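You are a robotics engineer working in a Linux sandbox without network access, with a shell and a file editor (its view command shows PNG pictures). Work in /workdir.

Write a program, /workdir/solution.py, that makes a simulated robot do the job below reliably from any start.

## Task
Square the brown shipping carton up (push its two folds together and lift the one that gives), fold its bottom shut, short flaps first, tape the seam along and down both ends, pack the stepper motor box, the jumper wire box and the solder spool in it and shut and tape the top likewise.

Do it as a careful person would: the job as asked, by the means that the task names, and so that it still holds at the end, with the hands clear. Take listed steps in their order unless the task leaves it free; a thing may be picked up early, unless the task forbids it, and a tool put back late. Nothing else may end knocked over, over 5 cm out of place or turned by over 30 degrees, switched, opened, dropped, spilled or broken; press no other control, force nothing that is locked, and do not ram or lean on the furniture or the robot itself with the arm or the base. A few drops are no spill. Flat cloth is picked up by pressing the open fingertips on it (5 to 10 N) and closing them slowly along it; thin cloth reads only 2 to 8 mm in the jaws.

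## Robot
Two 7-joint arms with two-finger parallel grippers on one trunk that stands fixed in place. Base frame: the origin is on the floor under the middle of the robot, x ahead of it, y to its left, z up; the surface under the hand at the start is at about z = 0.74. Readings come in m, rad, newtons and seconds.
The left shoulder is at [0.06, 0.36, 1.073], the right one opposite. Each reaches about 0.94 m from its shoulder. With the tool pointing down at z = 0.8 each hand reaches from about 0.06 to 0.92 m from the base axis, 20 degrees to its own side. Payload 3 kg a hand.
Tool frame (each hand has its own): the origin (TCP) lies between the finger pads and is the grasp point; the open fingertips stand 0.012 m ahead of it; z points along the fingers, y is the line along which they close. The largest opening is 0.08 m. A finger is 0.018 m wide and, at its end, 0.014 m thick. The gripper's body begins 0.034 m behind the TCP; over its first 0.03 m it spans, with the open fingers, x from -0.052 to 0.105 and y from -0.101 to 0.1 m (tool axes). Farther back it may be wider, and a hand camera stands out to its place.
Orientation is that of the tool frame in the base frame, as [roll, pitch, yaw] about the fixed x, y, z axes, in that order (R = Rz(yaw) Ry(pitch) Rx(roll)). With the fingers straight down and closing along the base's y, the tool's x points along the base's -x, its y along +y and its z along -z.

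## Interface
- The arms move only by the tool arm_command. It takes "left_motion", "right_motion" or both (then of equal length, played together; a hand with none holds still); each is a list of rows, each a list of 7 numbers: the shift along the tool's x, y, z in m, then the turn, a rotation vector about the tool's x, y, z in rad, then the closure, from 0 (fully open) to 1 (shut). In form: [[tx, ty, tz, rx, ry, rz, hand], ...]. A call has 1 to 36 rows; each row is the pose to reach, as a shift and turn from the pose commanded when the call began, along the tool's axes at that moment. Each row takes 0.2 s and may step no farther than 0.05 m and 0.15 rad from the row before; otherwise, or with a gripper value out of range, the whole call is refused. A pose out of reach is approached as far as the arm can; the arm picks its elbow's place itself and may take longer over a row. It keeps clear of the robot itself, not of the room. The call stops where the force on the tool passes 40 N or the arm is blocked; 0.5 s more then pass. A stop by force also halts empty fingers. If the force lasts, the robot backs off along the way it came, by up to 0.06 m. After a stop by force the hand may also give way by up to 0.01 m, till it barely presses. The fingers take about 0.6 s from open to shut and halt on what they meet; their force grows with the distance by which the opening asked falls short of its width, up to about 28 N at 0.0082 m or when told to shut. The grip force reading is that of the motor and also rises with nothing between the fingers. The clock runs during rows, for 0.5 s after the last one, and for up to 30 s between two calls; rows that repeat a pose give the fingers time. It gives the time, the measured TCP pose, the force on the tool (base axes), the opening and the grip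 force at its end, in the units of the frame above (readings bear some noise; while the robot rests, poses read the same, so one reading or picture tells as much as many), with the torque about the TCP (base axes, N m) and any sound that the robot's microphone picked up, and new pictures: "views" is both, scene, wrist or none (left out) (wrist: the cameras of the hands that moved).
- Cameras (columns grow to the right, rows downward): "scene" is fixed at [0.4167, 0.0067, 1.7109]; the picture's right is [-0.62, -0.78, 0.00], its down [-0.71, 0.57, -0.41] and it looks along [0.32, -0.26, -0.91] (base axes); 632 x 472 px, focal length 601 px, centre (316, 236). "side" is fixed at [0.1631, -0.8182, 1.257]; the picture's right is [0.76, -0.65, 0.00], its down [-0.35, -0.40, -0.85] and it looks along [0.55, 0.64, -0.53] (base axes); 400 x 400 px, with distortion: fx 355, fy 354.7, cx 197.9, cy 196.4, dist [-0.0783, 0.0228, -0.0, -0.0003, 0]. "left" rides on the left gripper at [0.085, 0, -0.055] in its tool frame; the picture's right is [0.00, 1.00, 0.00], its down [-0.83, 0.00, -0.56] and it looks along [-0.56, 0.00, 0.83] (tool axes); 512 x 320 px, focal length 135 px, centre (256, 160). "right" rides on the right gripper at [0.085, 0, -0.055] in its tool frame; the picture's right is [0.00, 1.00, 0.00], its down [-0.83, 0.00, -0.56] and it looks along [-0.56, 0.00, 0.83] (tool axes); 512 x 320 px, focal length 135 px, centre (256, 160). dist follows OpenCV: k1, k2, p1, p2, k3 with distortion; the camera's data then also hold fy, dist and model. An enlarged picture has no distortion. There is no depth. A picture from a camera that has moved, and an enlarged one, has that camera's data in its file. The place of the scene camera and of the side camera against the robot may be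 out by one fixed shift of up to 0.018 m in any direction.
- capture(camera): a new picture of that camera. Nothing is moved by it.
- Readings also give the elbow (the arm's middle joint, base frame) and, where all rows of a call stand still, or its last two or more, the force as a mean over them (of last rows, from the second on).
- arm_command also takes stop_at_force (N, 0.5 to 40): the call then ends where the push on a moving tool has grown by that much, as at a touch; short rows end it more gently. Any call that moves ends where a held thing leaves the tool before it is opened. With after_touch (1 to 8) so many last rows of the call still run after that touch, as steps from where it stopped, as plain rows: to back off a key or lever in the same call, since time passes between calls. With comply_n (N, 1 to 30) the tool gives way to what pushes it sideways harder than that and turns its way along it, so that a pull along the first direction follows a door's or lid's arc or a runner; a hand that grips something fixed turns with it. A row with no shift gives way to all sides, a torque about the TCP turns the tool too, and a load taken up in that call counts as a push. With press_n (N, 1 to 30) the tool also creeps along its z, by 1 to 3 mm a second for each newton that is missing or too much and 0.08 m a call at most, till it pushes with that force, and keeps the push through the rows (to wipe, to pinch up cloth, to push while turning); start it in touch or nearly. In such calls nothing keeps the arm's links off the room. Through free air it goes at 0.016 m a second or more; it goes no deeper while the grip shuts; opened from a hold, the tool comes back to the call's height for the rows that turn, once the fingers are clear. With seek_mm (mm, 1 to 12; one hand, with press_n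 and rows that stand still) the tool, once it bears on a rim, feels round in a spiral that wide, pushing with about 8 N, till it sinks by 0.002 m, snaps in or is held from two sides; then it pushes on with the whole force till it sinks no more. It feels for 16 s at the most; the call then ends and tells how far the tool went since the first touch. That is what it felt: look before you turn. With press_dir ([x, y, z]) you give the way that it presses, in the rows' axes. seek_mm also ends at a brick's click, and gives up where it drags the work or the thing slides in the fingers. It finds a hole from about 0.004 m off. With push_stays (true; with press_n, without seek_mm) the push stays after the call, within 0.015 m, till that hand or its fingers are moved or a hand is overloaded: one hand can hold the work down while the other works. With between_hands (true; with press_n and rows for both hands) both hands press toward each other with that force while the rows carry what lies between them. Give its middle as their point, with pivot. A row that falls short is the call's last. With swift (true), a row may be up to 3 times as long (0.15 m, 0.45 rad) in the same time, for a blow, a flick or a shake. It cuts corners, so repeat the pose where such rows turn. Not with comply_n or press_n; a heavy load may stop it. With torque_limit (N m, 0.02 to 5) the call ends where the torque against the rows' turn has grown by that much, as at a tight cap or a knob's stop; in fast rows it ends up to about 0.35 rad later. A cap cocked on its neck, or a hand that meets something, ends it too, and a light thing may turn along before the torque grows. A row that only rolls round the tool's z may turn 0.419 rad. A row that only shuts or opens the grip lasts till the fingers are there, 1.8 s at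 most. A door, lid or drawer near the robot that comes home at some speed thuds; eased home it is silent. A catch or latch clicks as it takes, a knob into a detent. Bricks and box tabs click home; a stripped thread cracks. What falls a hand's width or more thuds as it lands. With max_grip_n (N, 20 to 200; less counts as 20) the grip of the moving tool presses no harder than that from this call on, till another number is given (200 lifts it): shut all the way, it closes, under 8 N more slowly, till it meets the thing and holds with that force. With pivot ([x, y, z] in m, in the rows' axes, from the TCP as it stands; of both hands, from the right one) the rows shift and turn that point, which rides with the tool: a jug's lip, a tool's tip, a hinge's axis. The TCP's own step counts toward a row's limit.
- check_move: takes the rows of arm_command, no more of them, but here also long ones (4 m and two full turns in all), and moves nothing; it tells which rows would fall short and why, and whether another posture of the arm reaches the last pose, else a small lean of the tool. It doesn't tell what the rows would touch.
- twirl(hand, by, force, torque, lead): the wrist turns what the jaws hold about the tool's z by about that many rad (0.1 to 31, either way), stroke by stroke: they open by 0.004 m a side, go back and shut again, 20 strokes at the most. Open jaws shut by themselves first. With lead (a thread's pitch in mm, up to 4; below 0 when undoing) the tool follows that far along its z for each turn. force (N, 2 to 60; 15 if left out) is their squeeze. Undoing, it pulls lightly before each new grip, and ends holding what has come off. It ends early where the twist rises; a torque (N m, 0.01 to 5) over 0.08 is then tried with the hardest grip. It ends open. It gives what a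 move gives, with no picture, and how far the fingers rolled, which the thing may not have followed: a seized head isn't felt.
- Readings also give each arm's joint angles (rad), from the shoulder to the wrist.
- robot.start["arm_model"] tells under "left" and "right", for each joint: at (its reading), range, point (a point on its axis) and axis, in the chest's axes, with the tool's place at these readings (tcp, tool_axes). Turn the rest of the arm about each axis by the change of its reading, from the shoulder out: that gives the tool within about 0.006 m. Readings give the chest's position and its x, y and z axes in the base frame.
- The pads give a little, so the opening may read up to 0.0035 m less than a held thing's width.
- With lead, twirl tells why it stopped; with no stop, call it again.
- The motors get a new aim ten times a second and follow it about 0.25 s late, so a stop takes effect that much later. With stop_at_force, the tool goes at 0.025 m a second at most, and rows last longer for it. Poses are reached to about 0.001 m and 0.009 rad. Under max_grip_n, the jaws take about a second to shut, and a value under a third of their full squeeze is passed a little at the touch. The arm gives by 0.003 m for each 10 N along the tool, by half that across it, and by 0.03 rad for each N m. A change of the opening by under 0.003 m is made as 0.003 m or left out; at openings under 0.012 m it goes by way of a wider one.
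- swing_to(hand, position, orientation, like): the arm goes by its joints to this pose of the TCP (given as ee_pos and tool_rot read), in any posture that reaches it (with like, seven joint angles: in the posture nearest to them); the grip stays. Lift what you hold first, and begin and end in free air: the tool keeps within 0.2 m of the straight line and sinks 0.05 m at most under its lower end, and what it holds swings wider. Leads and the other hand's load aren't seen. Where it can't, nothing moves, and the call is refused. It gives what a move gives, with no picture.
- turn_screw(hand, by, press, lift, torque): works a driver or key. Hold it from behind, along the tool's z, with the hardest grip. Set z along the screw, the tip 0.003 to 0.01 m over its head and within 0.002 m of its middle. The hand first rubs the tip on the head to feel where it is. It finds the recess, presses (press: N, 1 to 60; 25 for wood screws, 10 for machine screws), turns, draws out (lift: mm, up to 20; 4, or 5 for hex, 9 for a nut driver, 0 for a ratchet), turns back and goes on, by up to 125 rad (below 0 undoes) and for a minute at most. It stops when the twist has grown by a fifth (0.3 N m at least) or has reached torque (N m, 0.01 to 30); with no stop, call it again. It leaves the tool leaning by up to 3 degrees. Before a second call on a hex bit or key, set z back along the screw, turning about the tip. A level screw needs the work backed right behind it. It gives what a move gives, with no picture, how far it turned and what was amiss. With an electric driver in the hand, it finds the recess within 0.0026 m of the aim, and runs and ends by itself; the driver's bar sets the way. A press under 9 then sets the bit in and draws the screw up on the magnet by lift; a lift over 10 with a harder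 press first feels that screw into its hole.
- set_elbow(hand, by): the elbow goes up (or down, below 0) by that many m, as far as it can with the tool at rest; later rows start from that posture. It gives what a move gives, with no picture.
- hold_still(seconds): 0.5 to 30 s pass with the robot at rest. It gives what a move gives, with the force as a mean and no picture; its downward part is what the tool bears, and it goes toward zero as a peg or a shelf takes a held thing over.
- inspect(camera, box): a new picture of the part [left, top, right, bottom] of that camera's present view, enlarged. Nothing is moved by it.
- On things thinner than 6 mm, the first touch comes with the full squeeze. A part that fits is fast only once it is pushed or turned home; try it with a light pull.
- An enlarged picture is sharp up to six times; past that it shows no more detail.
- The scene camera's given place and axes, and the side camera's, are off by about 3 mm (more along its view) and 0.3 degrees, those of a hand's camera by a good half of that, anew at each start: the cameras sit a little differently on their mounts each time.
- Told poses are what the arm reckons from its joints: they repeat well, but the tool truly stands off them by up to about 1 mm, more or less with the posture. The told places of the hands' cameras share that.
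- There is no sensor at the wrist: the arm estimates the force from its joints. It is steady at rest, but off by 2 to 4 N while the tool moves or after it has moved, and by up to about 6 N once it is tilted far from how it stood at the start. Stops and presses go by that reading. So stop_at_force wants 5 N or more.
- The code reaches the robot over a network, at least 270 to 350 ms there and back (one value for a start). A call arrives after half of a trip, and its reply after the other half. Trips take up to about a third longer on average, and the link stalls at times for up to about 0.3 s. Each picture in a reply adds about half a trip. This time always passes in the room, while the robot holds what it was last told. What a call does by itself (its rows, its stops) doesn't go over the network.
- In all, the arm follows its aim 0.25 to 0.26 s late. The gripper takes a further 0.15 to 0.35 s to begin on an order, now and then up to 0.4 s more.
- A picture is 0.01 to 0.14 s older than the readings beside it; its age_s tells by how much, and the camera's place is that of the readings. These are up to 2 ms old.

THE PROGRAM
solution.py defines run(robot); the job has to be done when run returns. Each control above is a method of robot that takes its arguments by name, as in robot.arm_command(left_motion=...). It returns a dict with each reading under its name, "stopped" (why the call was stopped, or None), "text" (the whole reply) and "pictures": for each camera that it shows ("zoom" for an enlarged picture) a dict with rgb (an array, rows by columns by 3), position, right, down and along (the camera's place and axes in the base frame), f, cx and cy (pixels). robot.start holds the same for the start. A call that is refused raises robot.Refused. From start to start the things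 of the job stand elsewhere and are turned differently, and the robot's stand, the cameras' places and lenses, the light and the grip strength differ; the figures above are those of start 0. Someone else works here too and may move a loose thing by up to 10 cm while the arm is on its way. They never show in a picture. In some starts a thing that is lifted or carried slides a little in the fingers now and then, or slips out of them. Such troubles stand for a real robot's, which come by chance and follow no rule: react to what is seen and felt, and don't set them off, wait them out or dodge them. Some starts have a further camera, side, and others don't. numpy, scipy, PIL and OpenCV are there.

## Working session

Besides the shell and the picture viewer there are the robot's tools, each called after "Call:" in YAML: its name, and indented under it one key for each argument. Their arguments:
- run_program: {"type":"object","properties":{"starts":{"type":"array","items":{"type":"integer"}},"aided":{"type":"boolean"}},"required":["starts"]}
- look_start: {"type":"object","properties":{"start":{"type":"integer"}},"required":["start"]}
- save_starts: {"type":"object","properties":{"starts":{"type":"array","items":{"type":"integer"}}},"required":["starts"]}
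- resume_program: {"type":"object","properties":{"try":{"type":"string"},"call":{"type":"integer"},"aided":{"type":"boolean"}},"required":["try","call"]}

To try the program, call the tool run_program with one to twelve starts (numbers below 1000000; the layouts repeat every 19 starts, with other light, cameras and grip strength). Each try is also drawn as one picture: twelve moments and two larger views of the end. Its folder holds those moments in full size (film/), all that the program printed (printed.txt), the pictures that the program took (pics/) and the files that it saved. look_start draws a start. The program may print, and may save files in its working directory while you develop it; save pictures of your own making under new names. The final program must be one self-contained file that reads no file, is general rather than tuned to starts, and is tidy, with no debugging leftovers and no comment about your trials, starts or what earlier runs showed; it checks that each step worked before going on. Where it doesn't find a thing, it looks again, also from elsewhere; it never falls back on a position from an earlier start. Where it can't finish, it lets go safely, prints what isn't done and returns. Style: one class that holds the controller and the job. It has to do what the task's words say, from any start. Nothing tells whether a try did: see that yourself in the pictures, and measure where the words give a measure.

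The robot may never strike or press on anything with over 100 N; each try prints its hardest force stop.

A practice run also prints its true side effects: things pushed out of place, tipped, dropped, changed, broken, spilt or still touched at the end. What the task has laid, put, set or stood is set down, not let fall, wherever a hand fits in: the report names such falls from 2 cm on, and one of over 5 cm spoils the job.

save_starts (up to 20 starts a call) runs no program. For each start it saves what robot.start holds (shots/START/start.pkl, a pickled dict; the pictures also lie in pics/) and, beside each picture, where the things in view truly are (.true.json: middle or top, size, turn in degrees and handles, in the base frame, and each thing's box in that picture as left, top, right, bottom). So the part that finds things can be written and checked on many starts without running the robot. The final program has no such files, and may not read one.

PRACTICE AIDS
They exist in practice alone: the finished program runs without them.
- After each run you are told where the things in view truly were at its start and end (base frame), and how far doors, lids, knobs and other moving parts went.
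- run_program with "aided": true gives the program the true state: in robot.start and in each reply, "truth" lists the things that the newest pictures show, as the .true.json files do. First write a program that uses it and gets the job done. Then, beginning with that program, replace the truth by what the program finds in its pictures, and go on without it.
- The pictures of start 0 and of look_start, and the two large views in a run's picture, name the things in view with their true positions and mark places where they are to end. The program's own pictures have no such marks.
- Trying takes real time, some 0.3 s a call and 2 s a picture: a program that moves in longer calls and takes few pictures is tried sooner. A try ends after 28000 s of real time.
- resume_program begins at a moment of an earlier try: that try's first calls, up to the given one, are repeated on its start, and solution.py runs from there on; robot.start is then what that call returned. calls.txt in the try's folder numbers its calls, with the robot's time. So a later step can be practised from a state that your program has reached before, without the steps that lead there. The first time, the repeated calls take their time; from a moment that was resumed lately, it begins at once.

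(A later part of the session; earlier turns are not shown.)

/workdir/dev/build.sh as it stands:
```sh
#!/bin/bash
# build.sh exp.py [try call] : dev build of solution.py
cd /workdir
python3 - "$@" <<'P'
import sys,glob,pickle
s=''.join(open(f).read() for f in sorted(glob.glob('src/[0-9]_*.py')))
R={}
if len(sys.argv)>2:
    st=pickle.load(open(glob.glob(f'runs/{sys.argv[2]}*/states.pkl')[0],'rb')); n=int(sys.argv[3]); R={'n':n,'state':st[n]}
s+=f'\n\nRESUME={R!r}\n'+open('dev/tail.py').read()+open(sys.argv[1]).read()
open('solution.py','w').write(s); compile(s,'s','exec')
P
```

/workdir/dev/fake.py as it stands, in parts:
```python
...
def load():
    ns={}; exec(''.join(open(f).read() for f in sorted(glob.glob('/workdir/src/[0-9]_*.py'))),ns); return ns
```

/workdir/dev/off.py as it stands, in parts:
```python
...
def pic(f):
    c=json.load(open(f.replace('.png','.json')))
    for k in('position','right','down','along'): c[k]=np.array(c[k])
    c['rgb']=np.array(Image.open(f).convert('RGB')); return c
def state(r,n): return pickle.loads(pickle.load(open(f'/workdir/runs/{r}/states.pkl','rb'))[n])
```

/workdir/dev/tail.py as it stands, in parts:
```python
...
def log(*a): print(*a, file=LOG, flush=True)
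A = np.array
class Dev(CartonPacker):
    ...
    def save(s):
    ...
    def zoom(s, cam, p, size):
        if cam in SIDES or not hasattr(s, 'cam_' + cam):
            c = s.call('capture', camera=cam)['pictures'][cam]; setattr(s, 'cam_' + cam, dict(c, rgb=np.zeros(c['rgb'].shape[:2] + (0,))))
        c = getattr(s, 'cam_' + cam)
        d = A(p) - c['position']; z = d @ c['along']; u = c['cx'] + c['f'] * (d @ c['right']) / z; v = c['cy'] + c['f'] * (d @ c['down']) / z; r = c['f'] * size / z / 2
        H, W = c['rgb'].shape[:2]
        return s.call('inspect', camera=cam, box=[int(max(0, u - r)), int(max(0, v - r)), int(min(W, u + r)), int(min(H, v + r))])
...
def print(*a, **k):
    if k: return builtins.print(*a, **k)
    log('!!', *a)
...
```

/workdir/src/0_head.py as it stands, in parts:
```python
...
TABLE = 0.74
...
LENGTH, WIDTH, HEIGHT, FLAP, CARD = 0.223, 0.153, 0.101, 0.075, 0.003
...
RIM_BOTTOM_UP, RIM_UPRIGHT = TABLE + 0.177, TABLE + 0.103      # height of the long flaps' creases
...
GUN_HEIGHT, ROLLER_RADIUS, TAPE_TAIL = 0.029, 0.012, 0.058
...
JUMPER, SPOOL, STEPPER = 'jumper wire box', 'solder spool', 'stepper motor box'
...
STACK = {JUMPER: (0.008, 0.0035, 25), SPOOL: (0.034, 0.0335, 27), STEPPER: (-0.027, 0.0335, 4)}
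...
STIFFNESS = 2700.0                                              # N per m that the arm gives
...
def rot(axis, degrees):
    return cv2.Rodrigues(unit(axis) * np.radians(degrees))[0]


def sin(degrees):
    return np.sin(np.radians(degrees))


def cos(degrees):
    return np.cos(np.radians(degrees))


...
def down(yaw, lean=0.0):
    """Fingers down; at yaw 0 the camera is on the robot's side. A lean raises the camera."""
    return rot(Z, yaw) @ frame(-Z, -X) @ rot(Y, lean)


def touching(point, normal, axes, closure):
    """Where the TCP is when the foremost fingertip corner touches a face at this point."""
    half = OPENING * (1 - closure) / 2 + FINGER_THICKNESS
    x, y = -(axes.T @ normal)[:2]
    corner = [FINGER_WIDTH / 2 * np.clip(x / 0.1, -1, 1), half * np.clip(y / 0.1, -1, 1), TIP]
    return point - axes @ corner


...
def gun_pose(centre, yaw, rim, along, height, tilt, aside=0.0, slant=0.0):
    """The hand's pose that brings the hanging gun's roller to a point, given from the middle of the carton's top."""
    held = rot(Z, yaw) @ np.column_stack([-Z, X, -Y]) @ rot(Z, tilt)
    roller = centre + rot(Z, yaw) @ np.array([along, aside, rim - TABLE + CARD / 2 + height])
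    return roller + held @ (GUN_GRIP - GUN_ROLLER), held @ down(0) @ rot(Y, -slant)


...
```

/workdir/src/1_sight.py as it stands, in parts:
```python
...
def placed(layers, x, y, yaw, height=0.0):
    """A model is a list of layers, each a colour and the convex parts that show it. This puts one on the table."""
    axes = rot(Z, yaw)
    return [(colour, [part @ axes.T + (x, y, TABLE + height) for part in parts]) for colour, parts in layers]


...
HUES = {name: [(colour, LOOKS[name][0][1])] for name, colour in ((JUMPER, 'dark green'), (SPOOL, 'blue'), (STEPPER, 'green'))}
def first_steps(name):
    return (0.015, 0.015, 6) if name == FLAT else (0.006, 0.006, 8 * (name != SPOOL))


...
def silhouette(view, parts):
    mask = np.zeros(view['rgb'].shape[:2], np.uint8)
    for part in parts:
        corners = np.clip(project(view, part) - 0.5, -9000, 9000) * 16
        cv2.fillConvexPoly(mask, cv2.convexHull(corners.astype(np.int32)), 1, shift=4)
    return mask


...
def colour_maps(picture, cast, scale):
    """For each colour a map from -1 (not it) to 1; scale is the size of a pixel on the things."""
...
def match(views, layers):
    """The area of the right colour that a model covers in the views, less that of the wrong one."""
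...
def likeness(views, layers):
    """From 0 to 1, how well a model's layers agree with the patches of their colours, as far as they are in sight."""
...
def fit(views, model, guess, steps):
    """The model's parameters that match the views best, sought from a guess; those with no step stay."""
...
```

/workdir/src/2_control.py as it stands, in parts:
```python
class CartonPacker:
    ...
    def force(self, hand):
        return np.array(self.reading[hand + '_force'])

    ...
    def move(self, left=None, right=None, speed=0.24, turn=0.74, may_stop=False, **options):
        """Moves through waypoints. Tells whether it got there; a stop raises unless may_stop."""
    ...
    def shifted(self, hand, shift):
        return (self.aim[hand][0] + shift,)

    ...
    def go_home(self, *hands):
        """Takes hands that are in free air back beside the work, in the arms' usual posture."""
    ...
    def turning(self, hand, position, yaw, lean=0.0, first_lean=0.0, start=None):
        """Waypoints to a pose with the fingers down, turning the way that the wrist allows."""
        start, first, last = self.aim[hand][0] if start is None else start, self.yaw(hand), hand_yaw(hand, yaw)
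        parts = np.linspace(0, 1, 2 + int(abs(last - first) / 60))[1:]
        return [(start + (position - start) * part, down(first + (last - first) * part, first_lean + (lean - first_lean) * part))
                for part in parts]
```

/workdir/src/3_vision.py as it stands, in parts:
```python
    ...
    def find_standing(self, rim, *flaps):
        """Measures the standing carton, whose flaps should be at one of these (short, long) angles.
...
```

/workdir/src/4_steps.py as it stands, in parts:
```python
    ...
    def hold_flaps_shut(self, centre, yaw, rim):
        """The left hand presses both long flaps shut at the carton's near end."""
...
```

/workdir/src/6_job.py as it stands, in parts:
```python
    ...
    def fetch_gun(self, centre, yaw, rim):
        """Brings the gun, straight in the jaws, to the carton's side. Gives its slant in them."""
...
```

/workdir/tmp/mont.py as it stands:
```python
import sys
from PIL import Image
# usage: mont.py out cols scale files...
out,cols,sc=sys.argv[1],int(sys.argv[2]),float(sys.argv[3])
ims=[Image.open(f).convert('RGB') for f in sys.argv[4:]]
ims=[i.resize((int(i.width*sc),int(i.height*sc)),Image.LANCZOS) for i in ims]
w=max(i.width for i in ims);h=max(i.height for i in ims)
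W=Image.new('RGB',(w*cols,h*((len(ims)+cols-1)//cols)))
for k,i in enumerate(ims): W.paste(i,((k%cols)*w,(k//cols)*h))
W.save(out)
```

```bash
cd /workdir; grep -n "run_tape" runs/051_start1/log.txt | head -20; cat > dev/x20.py <<'E'
def walls(b, rim):
    c, yaw = b.carton; ax = rot(Z, yaw); top = c + Z * (rim - TABLE)
    b.go_home()
    b.move(right=[(top + ax @ A([-.16, 0, .12]), down(yaw), 0), (top + ax @ A([-.16, 0, .03]), down(yaw, -12), 0)])
    b.zoom('right', top + ax @ A([-.113, 0, -.04]), .16)
    b.move(right=[(top + ax @ A([-.16, 0, .12]), down(yaw), 0)])
    b.move(right=b.turning('right', top + ax @ A([.14, 0, .1]), yaw + 180))
    b.move(right=[(top + ax @ A([.15, 0, .035]), down(yaw + 180, -10), 0)])
    b.zoom('right', top + ax @ A([.113, 0, -.04]), .16)
    b.move(right=[(top + ax @ A([.14, 0, .12]), down(yaw + 180), 0)])
    b.go_home()
    b.zoom('scene', top, .3)
def main(b):
    walls(b, RIM_UPRIGHT)
E
dev/build.sh dev/x20.py 052_start1 467
```

```text
182:#224 t372 run_tape |r e[0,0,0] F[2,1,-4] gap22.1
183:#225 t376 run_tape |r e[1,1,0] F[8,3,-5] gap22.3 heard: rip, rip
184:#226 t380 run_tape |r e[0,0,2] F[3,2,1] gap22.1 heard: rip, rip
185:#227 t381 run_tape |r e[-1,0,3] F[2,2,4] gap22.1
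186:#228 t385 run_tape |l e[0,0,0] F[1,-2,-3]
187:#229 t387 run_tape |l e[0,0,6] F[-1,-2,8]
188:#230 t393 run_tape |r e[-1,0,3] F[1,2,3] gap22.1 heard: rip, rip, rip, rip
189:#231 t397 run_tape |r e[-3,0,0] F[-5,1,-2] gap22.1 heard: rip, rip
190:#232 t399 run_tape |r e[-2,0,1] F[-3,0,-2] gap22.1 heard: snap
191:#233 t402 run_tape |r e[0,0,0] F[2,2,-4] gap22.1
192:#234 t404 run_tape |l e[0,0,0] F[3,-5,-4]
```

Call:
resume_program:
  try: "052_start1"
  call: 467
  aided: true

```text
start 1: the program ran to its end; ended at 836 s after 13 calls; force stops 0; side effects: none; picture: runs/053_start1/film.png
truly, at the start (base frame, m): stepper motor box middle [0.751, -0.094, 0.764], turned 139.0 degrees; brown shipping carton inside top [0.529, -0.103, 0.818], turned 160.0 degrees; jumper wire box middle [0.696, 0.024, 0.755], turned 73.0 degrees; solder spool middle [0.505, 0.133, 0.755], turned -120.0 degrees; brown shipping carton left top flap middle [0.518, -0.237, 0.748], turned to 0.0 degrees (shut 90.0, open 0.0); brown shipping carton front top flap middle [0.484, -0.229, 0.742], turned to 0.0 degrees (shut 90.0, open 0.0); brown shipping carton left wall middle [0.547, -0.157, 0.748], turned to 2.0 degrees (shut 90.0, open 0.0); brown shipping carton back top flap middle [0.343, -0.178, 0.751], turned to 0.0 degrees (shut 90.0, open 0.0); brown shipping carton back bottom flap middle [0.402, -0.011, 0.751], turned to 0.0 degrees (shut 90.0, open 0.0); brown shipping carton front bottom flap middle [0.543, -0.061, 0.742], turned to 0.0 degrees (shut 90.0, open 0.0); brown shipping carton right top flap middle [0.311, -0.163, 0.744], turned to -0.0 degrees (shut 90.0, open 0.0); brown shipping carton left bottom flap middle [0.575, -0.077, 0.748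], turned to 0.0 degrees (shut 90.0, open 0.0); brown shipping carton back wall middle [0.372, -0.095, 0.751], turned to 178.0 degrees (shut 90.0, open 0.0); red tape gun middle [0.636, -0.584, 0.769], turned 12.0 degrees; purple resistor block middle [0.612, 0.468, 0.765], turned -90.0 degrees; brown shipping carton right bottom flap middle [0.368, -0.003, 0.744], turned to -0.0 degrees (shut 90.0, open 0.0)
truly, at the end (base frame, m): brown shipping carton middle [0.551, 0.031, 0.792], turned 23.0 degrees; stepper motor box middle [0.596, -0.066, 0.797], turned -157.0 degrees; solder spool middle [0.572, -0.011, 0.788], turned -112.0 degrees; brown shipping carton left top flap middle [0.514, -0.069, 0.835], turned to 96.4 degrees (shut 90.0, open 0.0); brown shipping carton front top flap middle [0.566, -0.004, 0.843], turned to 90.7 degrees (shut 90.0, open 0.0); brown shipping carton back top flap middle [0.597, -0.075, 0.843], turned to 90.7 degrees (shut 90.0, open 0.0); brown shipping carton left wall middle [0.479, -0.084, 0.792], turned to 89.8 degrees (shut 90.0, open 0.0); brown shipping carton back wall middle [0.612, -0.11, 0.792], turned to 90.2 degrees (shut 90.0, open 0.0); brown shipping carton right top flap middle [0.65, -0.01, 0.833], turned to 99.1 degrees (shut 90.0, open 0.0); purple resistor block middle [0.612, 0.468, 0.765], turned -90.0 degrees; brown shipping carton left bottom flap middle [0.514, -0.069, 0.745], turned to 89.7 degrees (shut 90.0, open 0.0); transistor block middle [0.612, 0.52, 0.766], turned -90.0 degrees; brown shipping carton right wall middle [0.685, 0.004, 0.792], turned to 89.8 degrees (shut 90.0, open 0.0); blue resistor block middle [0.682, 0.468, 0.765], turned -90.0 degrees; brown shipping carton back bottom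 flap middle [0.597, -0.075, 0.742], turned to 90.0 degrees (shut 90.0, open 0.0); red tape gun middle [0.638, -0.584, 0.769], turned 13.0 degrees
truly, parts that move: brown shipping carton left top flap turns from 90 (shut) to 0 (open) degrees: 0 at the start, 0 to 159.6 on the way, 96.4 at the end; brown shipping carton front top flap turns from 90 (shut) to 0 (open) degrees: 0 at the start, -56 to 90.7 on the way, 90.7 at the end; brown shipping carton left wall turns from 90 (shut) to 0 (open) degrees: 2 at the start, 2 to 89.8 on the way, 89.8 at the end; brown shipping carton back top flap turns from 90 (shut) to 0 (open) degrees: 0 at the start, -55.9 to 90.8 on the way, 90.7 at the end; brown shipping carton back bottom flap turns from 90 (shut) to 0 (open) degrees: 0 at the start, 0 to 90.2 on the way, 90 at the end; brown shipping carton front bottom flap turns from 90 (shut) to 0 (open) degrees: 0 at the start, 0 to 90.2 on the way, 90 at the end; brown shipping carton right top flap turns from 90 (shut) to 0 (open) degrees: -0 at the start, -0.1 to 163.9 on the way, 99.1 at the end; brown shipping carton left bottom flap turns from 90 (shut) to 0 (open) degrees: 0 at the start, 0 to 89.9 on the way, 89.7 at the end
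```

```bash
cd /workdir; ls runs/053_start1/pics | grep -v json | tail; tail -5 runs/053_start1/log.txt; python3 tmp/mont.py tmp/a.png 2 0.9 $(ls runs/053_start1/pics/*zoom*.png | tail -3)
```

```text
522_zoom.png
524_right.png
525_zoom.png
529_right.png
530_zoom.png
535_scene.png
536_zoom.png
#472 t823 walls |r e[0,1,0] F[-1,-1,-1]
#473 t825 walls |r e[1,-1,0] F[-1,0,0]
#476 t828 walls |r e[0,1,0] F[1,-1,0]
#477 t830 go_home |r e[0,1,0] F[1,-2,-1]
#478 t835 go_home |r e[1,0,0] F[0,0,-1]
```

View /workdir/tmp/a.png

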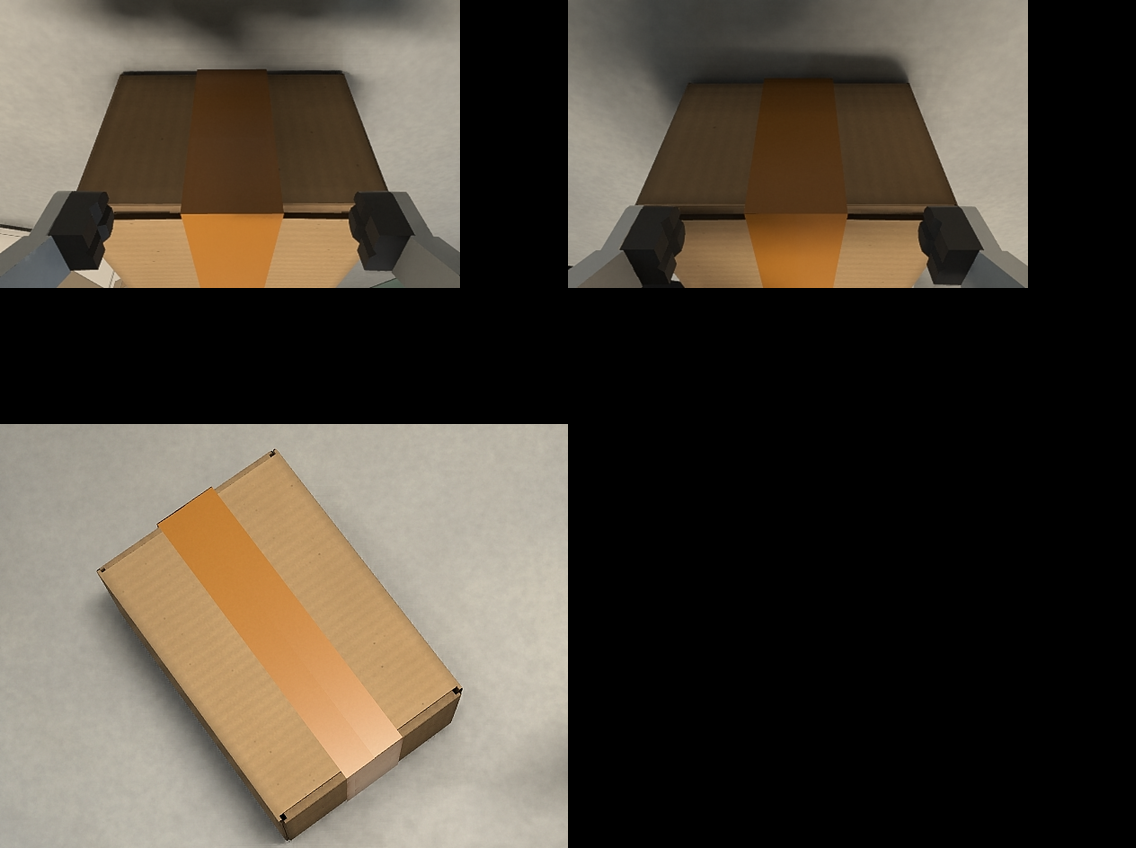

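```bash
cd /workdir; python3 - <<'P'
import cv2,numpy as np
ims=[]
for n in ('525','530'):
    im=cv2.imread(f'runs/053_start1/pics/{n}_zoom.png'); print(im.shape)
    c=im[60:260,170:350].astype(float)
    c=cv2.GaussianBlur(c,(0,0),1.2)
    g=c[...,2]/(c[...,1]+1)
    lo,hi=np.percentile(g[30:170,50:130],[1,99]); a=np.clip((g-lo)/(hi-lo),0,1)*255
    l=c.sum(2); lo,hi=np.percentile(l[30:170,50:130],[1,99]); b=np.clip((l-lo)/(hi-lo),0,1)*255
    ims+= [cv2.resize(a,None,fx=1.6,fy=1.6),cv2.resize(b,None,fx=1.6,fy=1.6)]
cv2.imwrite('tmp/a.png',np.hstack(ims).astype(np.uint8))
P
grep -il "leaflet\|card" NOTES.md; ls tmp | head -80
```

```text
(320, 512, 3)
(320, 512, 3)
a.png
a.py
crops.py
f1.py
f2.py
g.png
g0.png
g1.png
g2.png
g3.png
h1.py
lay.py
log.txt
map.py
mont.py
o1
o2
o3
o4
p1.py
p2.py
stat.py
tab.py
v1.py
```

View /workdir/tmp/a.png

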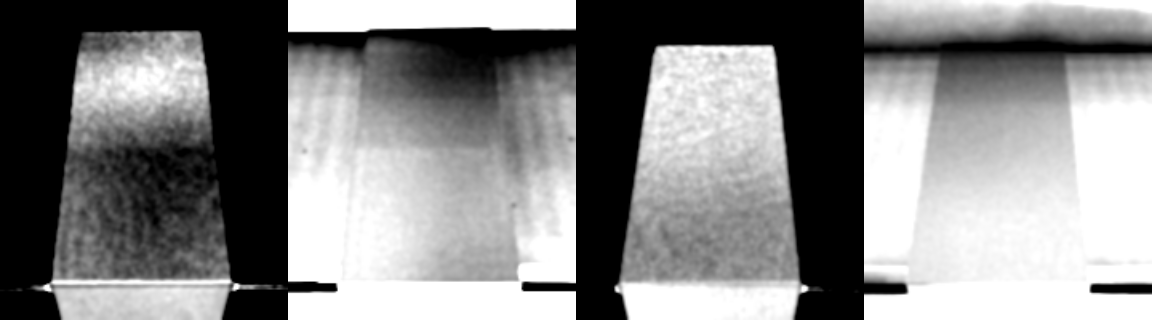

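View /workdir/start0/pics/000_scene.png

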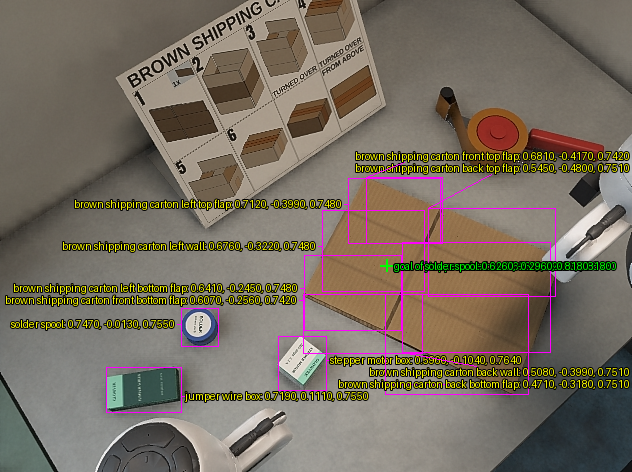

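```bash
cd /workdir; cat dev/off.py | head -40; python3 - <<'P'
import cv2,numpy as np,json
import matplotlib
P
python3 - <<'P'
import cv2,numpy as np,json
out=[]
for n,sgn in (('525',-1),('530',1)):
    im=cv2.imread(f'runs/053_start1/pics/{n}_zoom.png').astype(np.float32); c=json.load(open(f'runs/053_start1/pics/{n}_zoom.json'))
    c=c.get('camera',c); 
    if n=='525': print(c.keys())
    pos=np.array(c['position']);r=np.array(c['right']);d=np.array(c['down']);al=np.array(c['along'])
    yaw=np.radians(23);u=np.array([np.cos(yaw),np.sin(yaw),0]);v=np.array([-u[1],u[0],0])
    mid=np.array([.582,-.040,0])+sgn*u*.113
    zs=np.arange(.85,.735,-.0004); ys=np.arange(-.045,.045,.0004)
    P=mid+zs[:,None,None]*np.array([0,0,1])+ys[None,:,None]*v
    o=P-pos; z=o@al; px=np.float32(c['cx']+c['f']*(o@r)/z-.5); py=np.float32(c['cy']+c['f']*(o@d)/z-.5)
    w=cv2.remap(im,px,py,cv2.INTER_LINEAR)
    ratio=np.log(w[:,70:155].mean(1)+1)-np.log((w[:,10:35].mean(1)+w[:,190:215].mean(1))/2+1)
    print(n,[(round((.8445-zs[i])*1000),int(ratio[i,0]*100),int(ratio[i,1]*100)) for i in range(15,270,8)])
    out.append(np.clip(w*2.2,0,255))
cv2.imwrite('tmp/a.png',cv2.resize(np.hstack(out),None,fx=2,fy=2).astype(np.uint8))
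P
```

```text
"""offline helpers: views from saved pictures"""
import pickle,json,glob,sys,numpy as np,cv2
from PIL import Image
exec(''.join(open(f).read() for f in sorted(glob.glob('/workdir/src/[01]_*.py'))))
def pic(f):
    c=json.load(open(f.replace('.png','.json')))
    for k in('position','right','down','along'): c[k]=np.array(c[k])
    c['rgb']=np.array(Image.open(f).convert('RGB')); return c
def state(r,n): return pickle.loads(pickle.load(open(f'/workdir/runs/{r}/states.pkl','rb'))[n])
dict_keys(['position', 'right', 'down', 'along', 'f', 'cx', 'cy', 'age_s'])
525 [(0, 177, 162), (4, -105, -77), (7, -34, -14), (10, -35, -16), (13, -31, -15), (16, -25, -10), (20, -23, -9), (23, -23, -10), (26, -22, -9), (29, -23, -9), (32, -20, -8), (36, -18, -7), (39, -16, -6), (42, -15, -5), (45, -13, -4), (48, -23, -8), (52, -24, -8), (55, -27, -9), (58, -31, -10), (61, -36, -11), (64, -43, -13), (68, -48, -15), (71, -51, -15), (74, -54, -15), (77, -55, -16), (80, -53, -15), (84, -47, -13), (87, -41, -10), (90, -37, -8), (93, -23, 0), (96, -14, 6), (100, -21, 4)]
530 [(0, -33, 7), (4, -66, -32), (7, -30, -1), (10, -38, -8), (13, -38, -10), (16, -38, -10), (20, -40, -10), (23, -41, -10), (26, -44, -11), (29, -49, -13), (32, -52, -14), (36, -56, -15), (39, -60, -16), (42, -62, -16), (45, -67, -17), (48, -70, -17), (52, -73, -19), (55, -75, -20), (58, -77, -20), (61, -78, -20), (64, -80, -21), (68, -79, -20), (71, -79, -20), (74, -78, -21), (77, -78, -20), (80, -78, -19), (84, -80, -21), (87, -79, -19), (90, -81, -19), (93, -78, -17), (96, -73, -10), (100, -79, 11)]Traceback (most recent call last):
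  File "<stdin>", line 2, in <module>
ModuleNotFoundError: No module named 'matplotlib'
```

View /workdir/tmp/a.png

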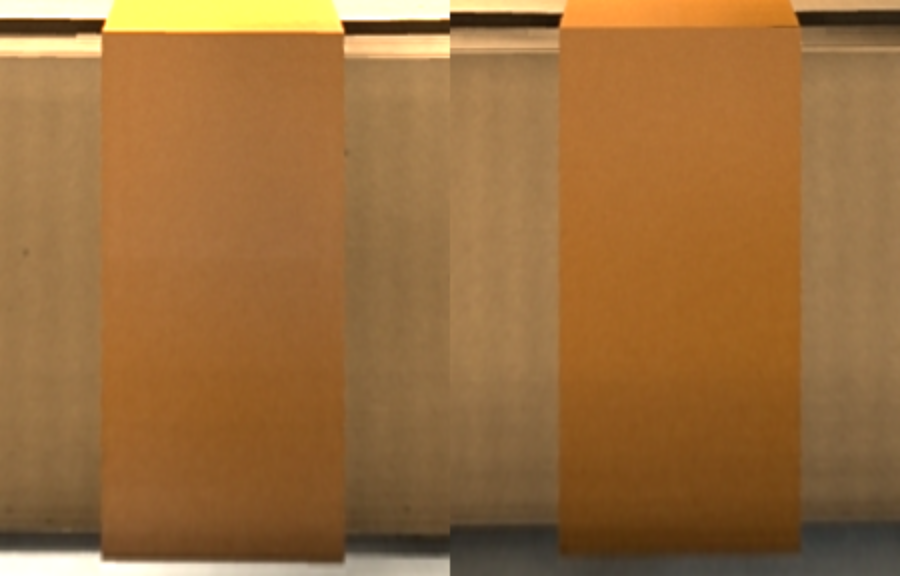

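```bash
cd /workdir; cat > dev/x21.py <<'E'
def probe(b, rim, tail):
    centre, yaw, _, _, long = b.find_standing(rim, (88, 40), (88, 88))
    b.hold_flaps_shut(centre, yaw, rim)
    slant = b.fetch_gun(centre, yaw, rim)
    end = (LENGTH + CARD) / 2
    def gun(along, height, tilt, aside=0.0): return gun_pose(centre, yaw, rim, along, height, tilt, aside, slant)
    b.move(right=[gun(end + 0.035, 0.03, 0), gun(end + 0.03, -tail, 0)])
    b.move(right=[gun(end + 0.002, -tail, 0)], speed=.03)
    for h in np.arange(-tail + .004, -0.014, .004):
        b.save(); log('  h', round(h * 1000))
        b.move(right=[gun(end + 0.002, h, np.interp(h, [-tail, -.015], [0, 6]))], speed=.03)
def main(b):
    b.zoom('scene', A([.9, -.1, .85]), .25); b.zoom('scene', A([.88, -.25, .83]), .25)
    probe(b, RIM_BOTTOM_UP if b.stage_no < 8 else RIM_UPRIGHT, .074)
E
dev/build.sh dev/x21.py 051_start1 203
```

```text
(no output)
```

Call:
resume_program:
  try: "051_start1"
  call: 203
  aided: true

```text
start 1: the program ran to its end; ended at 390 s after 39 calls; force stops 0; side effects: spares carton back bottom is still touched; spares carton front bottom is still touched; spares gun is still touched; picture: runs/054_start1/film.png
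truly, at the start (base frame, m): stepper motor box middle [0.751, -0.094, 0.764], turned 139.0 degrees; brown shipping carton inside top [0.529, -0.103, 0.818], turned 160.0 degrees; jumper wire box middle [0.696, 0.024, 0.755], turned 73.0 degrees; solder spool middle [0.505, 0.133, 0.755], turned -120.0 degrees; brown shipping carton left top flap middle [0.518, -0.237, 0.748], turned to 0.0 degrees (shut 90.0, open 0.0); brown shipping carton front top flap middle [0.484, -0.229, 0.742], turned to 0.0 degrees (shut 90.0, open 0.0); brown shipping carton left wall middle [0.547, -0.157, 0.748], turned to 2.0 degrees (shut 90.0, open 0.0); brown shipping carton back top flap middle [0.343, -0.178, 0.751], turned to 0.0 degrees (shut 90.0, open 0.0); brown shipping carton back bottom flap middle [0.402, -0.011, 0.751], turned to 0.0 degrees (shut 90.0, open 0.0); brown shipping carton front bottom flap middle [0.543, -0.061, 0.742], turned to 0.0 degrees (shut 90.0, open 0.0); brown shipping carton right top flap middle [0.311, -0.163, 0.744], turned to -0.0 degrees (shut 90.0, open 0.0); brown shipping carton left bottom flap middle [0.575, -0.077, 0.748], turned to 0.0 degrees (shut 90.0, open 0.0); brown shipping carton back wall middle [0.372, -0.095, 0.751], turned to 178.0 degrees (shut 90.0, open 0.0); red tape gun middle [0.636, -0.584, 0.769], turned 12.0 degrees; purple resistor block middle [0.612, 0.468, 0.765], turned -90.0 degrees; brown shipping carton right bottom flap middle [0.368, -0.003, 0.744], turned to -0.0 degrees (shut 90.0, open 0.0)
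truly, at the end (base frame, m): brown shipping carton middle [0.554, 0.028, 0.867], turned -161.0 degrees; stepper motor box middle [0.739, 0.069, 0.764], turned 135.0 degrees; brown shipping carton inside top [0.578, -0.044, 0.912], turned -161.0 degrees; jumper wire box middle [0.778, 0.2, 0.755], turned 89.0 degrees; solder spool middle [0.681, 0.199, 0.755], turned -60.0 degrees; brown shipping carton right bottom flap middle [0.508, -0.068, 0.913], turned to 90.0 degrees (shut 90.0, open 0.0); red tape gun middle [0.725, 0.005, 1.048], turned 18.0 degrees; brown shipping carton right wall middle [0.472, -0.08, 0.866], turned to 89.8 degrees (shut 90.0, open 0.0); brown shipping carton back bottom flap middle [0.59, -0.081, 0.917], turned to 90.3 degrees (shut 90.0, open 0.0); brown shipping carton front bottom flap middle [0.566, -0.008, 0.917], turned to 90.3 degrees (shut 90.0, open 0.0); brown shipping carton back wall middle [0.603, -0.117, 0.867], turned to 90.2 degrees (shut 90.0, open 0.0); brown shipping carton right top flap middle [0.473, -0.08, 0.781], turned to -0.1 degrees (shut 90.0, open 0.0); brown shipping carton left bottom flap middle [0.648, -0.021, 0.914], turned to 90.0 degrees (shut 90.0, open 0.0); brown shipping carton back top flap middle [0.603, -0.117, 0.778], turned to 0.9 degrees (shut 90.0, open 0.0); brown shipping carton front top flap middle [0.554, 0.028, 0.778], turned to 0.8 degrees (shut 90.0, open 0.0); brown shipping carton left wall middle [0.684, -0.009, 0.868], turned to 89.8 degrees (shut 90.0, open 0.0)
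truly, parts that move: brown shipping carton left top flap turns from 90 (shut) to 0 (open) degrees: 0 at the start, 0 to 0 on the way, 0 at the end; brown shipping carton front top flap turns from 90 (shut) to 0 (open) degrees: 0 at the start, 0 to 1.6 on the way, 0.8 at the end; brown shipping carton left wall turns from 90 (shut) to 0 (open) degrees: 2 at the start, 2 to 131.4 on the way, 89.8 at the end; brown shipping carton back top flap turns from 90 (shut) to 0 (open) degrees: 0 at the start, 0 to 1.3 on the way, 0.9 at the end; brown shipping carton back bottom flap turns from 90 (shut) to 0 (open) degrees: 0 at the start, -4.2 to 90.3 on the way, 90.3 at the end; brown shipping carton front bottom flap turns from 90 (shut) to 0 (open) degrees: 0 at the start, -2.2 to 90.3 on the way, 90.3 at the end; brown shipping carton right top flap turns from 90 (shut) to 0 (open) degrees: -0 at the start, -0.1 to -0 on the way, -0.1 at the end; brown shipping carton left bottom flap turns from 90 (shut) to 0 (open) degrees: 0 at the start, 0 to 157.6 on the way, 90 at the end
```

```bash
cd /workdir; tail -32 runs/054_start1/log.txt | cut -c1-100; ls runs/054_start1/pics | grep zoom.png | tail -22 | head -4;  python3 tmp/mont.py tmp/a.png 2 0.95 $(ls runs/054_start1/pics/*zoom*.png | tail -10 | head -2)
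```

```text
#224 t366 carry |r e[0,1,0] F[1,-2,-6] gap22.1
#225 t370 carry |r e[1,0,0] F[1,2,-4] gap22.1
#227 t373 probe |r e[1,1,0] F[1,3,-4] gap22.1
#228 t375 probe |r e[2,0,1] F[8,4,-4] gap22.1
  h -70
#229 t376 probe |r e[2,0,0] F[8,4,-4] gap22.3
  h -66
#230 t377 probe |r e[2,0,1] F[8,4,-3] gap22.3
  h -62
#231 t378 probe |r e[2,0,0] F[6,4,-4] gap22.3
  h -58
#232 t379 probe |r e[2,0,0] F[7,4,-5] gap22.3
  h -54
#233 t380 probe |r e[2,0,1] F[8,5,-5] gap22.3
  h -50
#234 t382 probe |r e[2,0,0] F[7,4,-4] gap22.3 heard: rip
  h -46
#235 t383 probe |r e[2,1,0] F[8,4,-4] gap22.3
  h -42
#236 t384 probe |r e[1,0,0] F[7,4,-4] gap22.3
  h -38
#237 t385 probe |r e[2,0,0] F[7,4,-5] gap22.3 heard: rip
  h -34
#238 t386 probe |r e[2,1,1] F[6,3,-5] gap22.3
  h -30
#239 t387 probe |r e[2,0,0] F[8,4,-5] gap22.3
  h -26
#240 t388 probe |r e[2,1,0] F[7,4,-5] gap22.3
  h -22
#241 t389 probe |r e[1,0,1] F[8,5,-5] gap22.3
  h -18
#242 t390 probe |r e[2,0,0] F[5,2,-5] gap22.3 heard: rip
240_zoom.png
242_zoom.png
243_zoom.png
244_zoom.png
```

View /workdir/tmp/a.png

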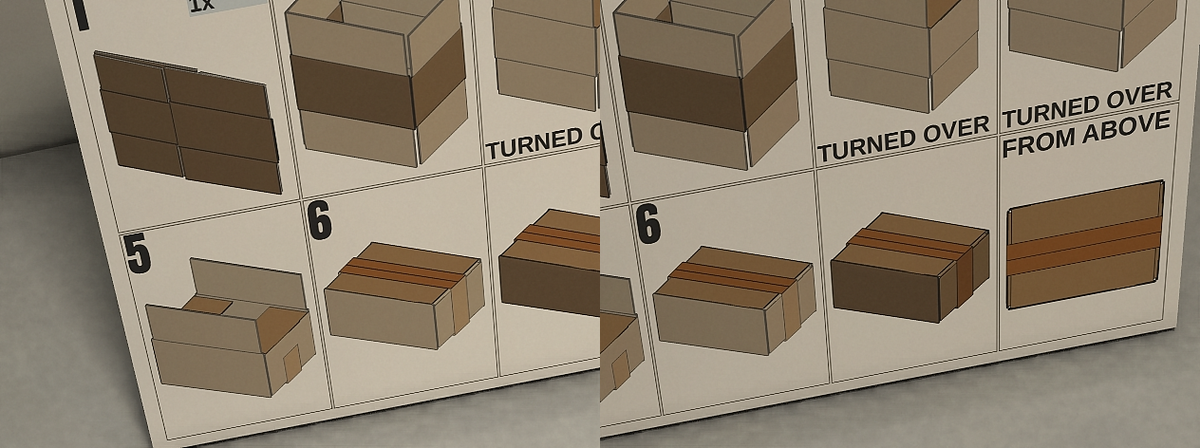

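```bash
cd /workdir; cat > dev/x21.py <<'E'
def main(b):
    rim = RIM_UPRIGHT; tail = .06
    centre, yaw, _, _, long = b.find_standing(rim, (88, 40), (88, 88))
    b.hold_flaps_shut(centre, yaw, rim)
    slant = b.fetch_gun(centre, yaw, rim); log('slant', slant)
    axes = rot(Z, yaw); top = centre + Z * (rim - TABLE + CARD / 2)
    end = (LENGTH + CARD) / 2; sag = 0; radius = ROLLER_RADIUS; self = b
    def gun(along, height, tilt, aside=0.0): return gun_pose(centre, yaw, rim, along, height + sag, tilt, aside, slant)
    b.move(right=[gun(end + 0.035, 0.03, 0), gun(end + 0.03, -tail, 0)])
    weight = self.force('right')[2]
    b.move(right=[gun(end + 0.002, -tail, 0)], speed=.03)
    for h in [*np.arange(-tail + .002, -0.035, .002), -.03, -.025, -.02, -.015]:
        b.save(); log('  h', round(h * 1000))
        b.move(right=[gun(end + 0.002, h, np.interp(h, [-tail, -.015], [0, 6]))], speed=.03)
    self.move(right=[gun(end + 0.002, 0.004, 14), gun(end, radius, 18),
                     gun(end - 0.022, radius, 20), gun(end - 0.022, radius - 0.002, 20)], speed=0.03)
    sag = np.clip((self.force('right')[2] - weight - 7) / STIFFNESS, -0.003, 0.004); log('sag', sag)
    self.move(right=gun(end - 0.022, radius - 0.002, 20), speed=0.02)
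    steady = axes @ down(-90, -35)
    edge = touching(top + axes @ np.array([0.02, WIDTH / 2 - 0.015, 0]), Z, steady, 0)
    self.move(left=[self.shifted('left', Z * 0.04 - axes @ X * 0.02), (top + axes @ np.array([-0.1, 0.14, 0.08]),),
                    (edge + axes @ Y * 0.06 + Z * 0.05, steady, 0), (edge + Z * 0.012,)])
    self.move(left=(edge - Z * 0.006,), speed=0.03)
    self.move(right=[gun(0.03, 0.008, 28), gun(0.04 - end, 0.007, 42), gun(-end, 0.007, 58)], speed=0.07)
    self.move(right=[gun(-end - out, height, 58) for out, height in ((0.008, 0.006), (0.016, 0.001), (0.016, -0.004), (0.003, -0.011))], speed=0.03)
    for h in [-.02, -.025, -.03, -.035, *np.arange(-.038, -0.062, -.002)]:
        b.save(); log('  h', round(h * 1000))
        b.move(right=[gun(-end - 0.002, h, 58)], speed=.03)
E
dev/build.sh dev/x21.py 052_start1 429
```

```text
(no output)
```

Call:
resume_program:
  try: "052_start1"
  call: 429
  aided: true

```text
start 1: the program ran to its end; ended at 816 s after 57 calls; force stops 0; side effects: spares carton front top is still touched; spares gun is still touched; picture: runs/055_start1/film.png
truly, at the start (base frame, m): stepper motor box middle [0.751, -0.094, 0.764], turned 139.0 degrees; brown shipping carton inside top [0.529, -0.103, 0.818], turned 160.0 degrees; jumper wire box middle [0.696, 0.024, 0.755], turned 73.0 degrees; solder spool middle [0.505, 0.133, 0.755], turned -120.0 degrees; brown shipping carton left top flap middle [0.518, -0.237, 0.748], turned to 0.0 degrees (shut 90.0, open 0.0); brown shipping carton front top flap middle [0.484, -0.229, 0.742], turned to 0.0 degrees (shut 90.0, open 0.0); brown shipping carton left wall middle [0.547, -0.157, 0.748], turned to 2.0 degrees (shut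 90.0, open 0.0); brown shipping carton back top flap middle [0.343, -0.178, 0.751], turned to 0.0 degrees (shut 90.0, open 0.0); brown shipping carton back bottom flap middle [0.402, -0.011, 0.751], turned to 0.0 degrees (shut 90.0, open 0.0); brown shipping carton front bottom flap middle [0.543, -0.061, 0.742], turned to 0.0 degrees (shut 90.0, open 0.0); brown shipping carton right top flap middle [0.311, -0.163, 0.744], turned to -0.0 degrees (shut 90.0, open 0.0); brown shipping carton left bottom flap middle [0.575, -0.077, 0.748], turned to 0.0 degrees (shut 90.0, open 0.0); brown shipping carton back wall middle [0.372, -0.095, 0.751], turned to 178.0 degrees (shut 90.0, open 0.0); red tape gun middle [0.636, -0.584, 0.769], turned 12.0 degrees; purple resistor block middle [0.612, 0.468, 0.765], turned -90.0 degrees; brown shipping carton right bottom flap middle [0.368, -0.003, 0.744], turned to -0.0 degrees (shut 90.0, open 0.0)
truly, at the end (base frame, m): brown shipping carton middle [0.551, 0.031, 0.792], turned 23.0 degrees; stepper motor box middle [0.595, -0.066, 0.797], turned -157.0 degrees; solder spool middle [0.571, -0.011, 0.788], turned -112.0 degrees; brown shipping carton front top flap middle [0.566, -0.004, 0.843], turned to 90.7 degrees (shut 90.0, open 0.0); red tape gun middle [0.385, -0.122, 0.897], turned 24.0 degrees; brown shipping carton right top flap middle [0.649, -0.011, 0.833], turned to 99.1 degrees (shut 90.0, open 0.0); brown shipping carton back top flap middle [0.597, -0.075, 0.843], turned to 90.7 degrees (shut 90.0, open 0.0); brown shipping carton left top flap middle [0.513, -0.069, 0.835], turned to 96.4 degrees (shut 90.0, open 0.0); brown shipping carton right wall middle [0.684, 0.004, 0.792], turned to 89.8 degrees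 (shut 90.0, open 0.0); brown shipping carton right bottom flap middle [0.649, -0.011, 0.745], turned to 89.7 degrees (shut 90.0, open 0.0); brown shipping carton back wall middle [0.612, -0.111, 0.792], turned to 90.2 degrees (shut 90.0, open 0.0); brown shipping carton back bottom flap middle [0.597, -0.075, 0.742], turned to 90.0 degrees (shut 90.0, open 0.0); brown shipping carton left bottom flap middle [0.514, -0.069, 0.745], turned to 89.7 degrees (shut 90.0, open 0.0); brown shipping carton left wall middle [0.478, -0.084, 0.792], turned to 89.8 degrees (shut 90.0, open 0.0); leaflet middle [0.918, -0.207, 0.873], turned -91.0 degrees
truly, parts that move: brown shipping carton left top flap turns from 90 (shut) to 0 (open) degrees: 0 at the start, 0 to 159.6 on the way, 96.4 at the end; brown shipping carton front top flap turns from 90 (shut) to 0 (open) degrees: 0 at the start, -56 to 90.7 on the way, 90.7 at the end; brown shipping carton left wall turns from 90 (shut) to 0 (open) degrees: 2 at the start, 2 to 89.8 on the way, 89.8 at the end; brown shipping carton back top flap turns from 90 (shut) to 0 (open) degrees: 0 at the start, -55.9 to 90.8 on the way, 90.7 at the end; brown shipping carton back bottom flap turns from 90 (shut) to 0 (open) degrees: 0 at the start, 0 to 90.2 on the way, 90 at the end; brown shipping carton front bottom flap turns from 90 (shut) to 0 (open) degrees: 0 at the start, 0 to 90.2 on the way, 90 at the end; brown shipping carton right top flap turns from 90 (shut) to 0 (open) degrees: -0 at the start, -0.1 to 163.9 on the way, 99.1 at the end; brown shipping carton left bottom flap turns from 90 (shut) to 0 (open) degrees: 0 at the start, 0 to 89.9 on the way, 89.7 at the end
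```

```bash
cd /workdir; grep -A200 slant runs/055_start1/log.txt | sed 's/#[0-9]* t[0-9]* main |r//' | awk '/^  h/{printf "\n%s", $0; next}{printf " %s", $0}' | cut -c1-200
```

```text
 slant -0.8394465904749353  e[1,0,1] F[2,3,-4] gap22.1  e[2,0,1] F[9,4,-3] gap22.3 heard: rip
  h -58  e[2,0,0] F[8,4,-4] gap22.3
  h -56  e[1,0,1] F[7,5,-5] gap22.3
  h -54  e[1,0,1] F[8,5,-6] gap22.3
  h -52  e[2,0,1] F[7,4,-4] gap22.3
  h -50  e[1,0,1] F[6,5,-5] gap22.3 heard: snap, rip
  h -48  e[1,0,1] F[7,5,-5] gap22.3
  h -46  e[1,0,0] F[7,4,-5] gap22.3
  h -44  e[2,0,0] F[6,4,-5] gap22.3
  h -42  e[1,0,0] F[6,4,-4] gap22.3
  h -40  e[1,0,1] F[8,5,-4] gap22.3
  h -38  e[1,0,1] F[7,5,-4] gap22.3 heard: rip
  h -36  e[1,-1,0] F[6,4,-4] gap22.3
  h -30  e[2,-1,1] F[7,4,-5] gap22.3
  h -25  e[2,-1,0] F[7,4,-5] gap22.3
  h -20  e[2,-1,1] F[6,4,-4] gap22.3
  h -15  e[1,0,0] F[6,3,-4] gap22.3 heard: rip sag 0.0007037037037037038  e[0,0,2] F[3,2,5] gap22.1 heard: rip  e[0,0,2] F[3,2,5] gap22.1 #467 t789 main |l e[0,1,0] F[0,-4,-3] heard: rip #468 t790 mai
  h -20  e[-3,-1,-2] F[-5,-1,-2] gap22.3
  h -25  e[-3,-1,-1] F[-5,-2,-1] gap22.3
  h -30  e[-3,-1,-1] F[-4,-1,-2] gap22.3
  h -35  e[-3,0,-1] F[-6,-1,-1] gap22.3 heard: rip
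  h -38  e[-3,0,-1] F[-6,-1,-1] gap22.3
  h -40  e[-2,-1,-1] F[-6,-1,-1] gap22.3
  h -42  e[-3,-1,-1] F[-5,-1,-1] gap22.3
  h -44  e[-2,0,-1] F[-6,-1,-2] gap22.3 heard: snap, rip
  h -46  e[-3,0,-1] F[-6,-1,-2] gap22.3
  h -48  e[-2,0,-1] F[-6,-2,-2] gap22.3
  h -50  e[-2,-1,-1] F[-6,-1,-2] gap22.3
  h -52  e[-3,0,-1] F[-5,0,-2] gap22.3
  h -54  e[-2,0,-1] F[-6,-1,-2] gap22.3
  h -56  e[-3,0,-1] F[-5,-1,-2] gap22.3 heard: rip
  h -58  e[-2,0,-1] F[-5,-2,-2] gap22.3
  h -60  e[-3,0,-1] F[-5,-1,-2] gap22.3
```

```bash
cd /workdir; cat dev/ed.py; cat dev/brief.py; ls runs/051_start1/pics/*left.png | tail -5; grep -n PEEK runs/051_start1/log.txt | head
```

```text
class F:
    def __init__(s,n):
        import glob; s.p=glob.glob(f'/workdir/src/{n}*.py')[0]; s.t=open(s.p).read()
    def rep(s,a,b,n=1):
        assert s.t.count(a)==n,(s.p,a,s.t.count(a)); s.t=s.t.replace(a,b); s.w(); return s
    def cut(s,a,b,new):
        i=s.t.index(a); j=s.t.index(b,i) if b else len(s.t); s.t=s.t[:i]+new+s.t[j:]; s.w(); return s
    def w(s): open(s.p,'w').write(s.t)
"""brief.py runs... [-a]: stage lines, troubles and odd measurements"""
import sys,glob,re
al='-a' in sys.argv
for d in [d for a in sys.argv[1:] if a[0]!='-' for d in sorted(glob.glob(f'/workdir/runs/{a}' if 'start' in a else f'/workdir/runs/{a}_*'))]:
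    print('#####',d.split('/')[-1]); o=[]; tb=False
    L=open(d+'/log.txt').read().split('\n')
    for l in L:
        if l.startswith('=='): o.append('\n'+re.sub(r'== (\d+) .* @',r'[\1]@',l)); continue
        if l.startswith('#'):
            if re.search('stopped|LIM|leant|reach|REFUSED',l) and not re.search('set_down.*as much as',l): o.append('\n  '+re.sub(r' \(the readings.*|; the commanded.*|the force on the tool passed its limit','',l)[:200])
            continue
        m=re.match(r'   ([ms])(\d+) (.*?)q(\d+) ',l)
        if m:
            e=re.search(r'err~?\((.*?),(.*?),(.*?)\)',l); q=int(m[4]); dd=re.search(r' d(\d+)',l); cart=re.search('standing|lying',l)
            odd=q<(65 if 'conf' in l and cart else 50 if 'solder' in l else 70 if re.search('stepper|jumper|tape g',l) else 86) or (m[1]=='m' and e and 'lying' not in l and (max(abs(float(e[1])),abs(float(e[2])))>(4.5 if 'conf' not in l else 6) or abs(float(e[3]))>2.5)) or 'tilt' in l
            if odd or al and cart: o.append('\n'+l[:130])
            continue
        if l.startswith('   PEEK') and not al or re.match(r'\s+(~|\^|File)|Traceback',l) or l.startswith('    '): continue
        if l: o.append('\n'+l.replace('Starting over, since ','').replace('a move was cut short ','')[:110])
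    print(''.join(o).replace('\n[',' [').strip())
runs/051_start1/pics/000_left.png
runs/051_start1/pics/005_left.png
runs/051_start1/pics/350_left.png
runs/051_start1/pics/374_left.png
runs/051_start1/pics/397_left.png
250:   PEEK 309  bbf:90 btf:-56 bw:90 fbf:90 ftf:-56 lbf:90 ltf:0 lw:90 rbf:90 rtf:-0 rw:90 c inside:[0.581, -0.04, 0.748] y22.0
254:   PEEK 315  btf:-56 bw:90 fbf:90 ftf:-56 lbf:90 ltf:0 lw:90 rtf:-0 c inside:[0.581, -0.04, 0.748] y22.0
269:   PEEK 333  bbf:90 btf:-56 bw:90 fbf:90 ftf:-56 lbf:90 ltf:0 lw:90 rbf:90 rtf:-0 rw:90 c inside:[0.581, -0.04, 0.748] y22.0
273:   PEEK 339  btf:-56 bw:90 fbf:90 ftf:-56 lbf:90 ltf:0 lw:90 rtf:-0 c inside:[0.581, -0.04, 0.748] y22.0
287:   PEEK 355  bbf:90 btf:-56 bw:90 fbf:90 ftf:-56 lbf:90 ltf:0 lw:90 rbf:90 rtf:-0 rw:90 c inside:[0.581, -0.04, 0.748] y22.0
291:   PEEK 361  btf:-56 bw:90 fbf:90 ftf:-56 lbf:90 ltf:0 lw:90 rtf:-0 c inside:[0.581, -0.04, 0.748] y22.0
```

```bash
cd /workdir; python3 - <<'P'
exec(open('dev/off.py').read())
ims=[]
for n,name in (('350',JUMPER),('374',SPOOL),('397',STEPPER)):
    c=pic(f'runs/051_start1/pics/{n}_left.png'); s=state('051_start1',361)
    centre,yaw=s['carton']; across,floor,lean=STACK[name]
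    place=centre+rot(Z,yaw)@Y*across
    maps=colour_maps(c,s['cameras']['left']['cast'],0.0015)
    v=dict(c,scale=.0015,**maps)
    model=lambda x,y,yaw: placed(HUES[name],x,y,yaw,floor)
    best=max((fit([v],model,(*place[:2],yaw+t),first_steps(name)) for t in (0,90)),key=lambda f:match([v],model(*f)))
    print(name,best,place,likeness([v],model(*best)))
    im=np.ascontiguousarray(c['rgb'][...,::-1]); 
    for _,parts in model(*best): cv2.drawContours(im,cv2.findContours(silhouette(v,parts),cv2.RETR_LIST,cv2.CHAIN_APPROX_NONE)[0],-1,(0,255,255),1)
    ims.append(cv2.resize(im[40:240,156:356],None,fx=2,fy=2))
cv2.imwrite('tmp/a.png',np.hstack(ims))
P
```

```text
jumper wire box [ 5.83371559e-01 -3.42393203e-02  1.10365969e+02] [ 0.58041608 -0.03298321  0.74      ] 0.9375195904294221
solder spool [ 5.71223204e-01 -1.04575740e-02  2.18399165e+01] [ 0.5707437  -0.00884931  0.74      ] 0.6779293242405455
stepper motor box [ 5.94239968e-01 -6.92557490e-02  1.13368091e+02] [ 0.59343659 -0.06547115  0.74      ] 0.9662821650399289
```

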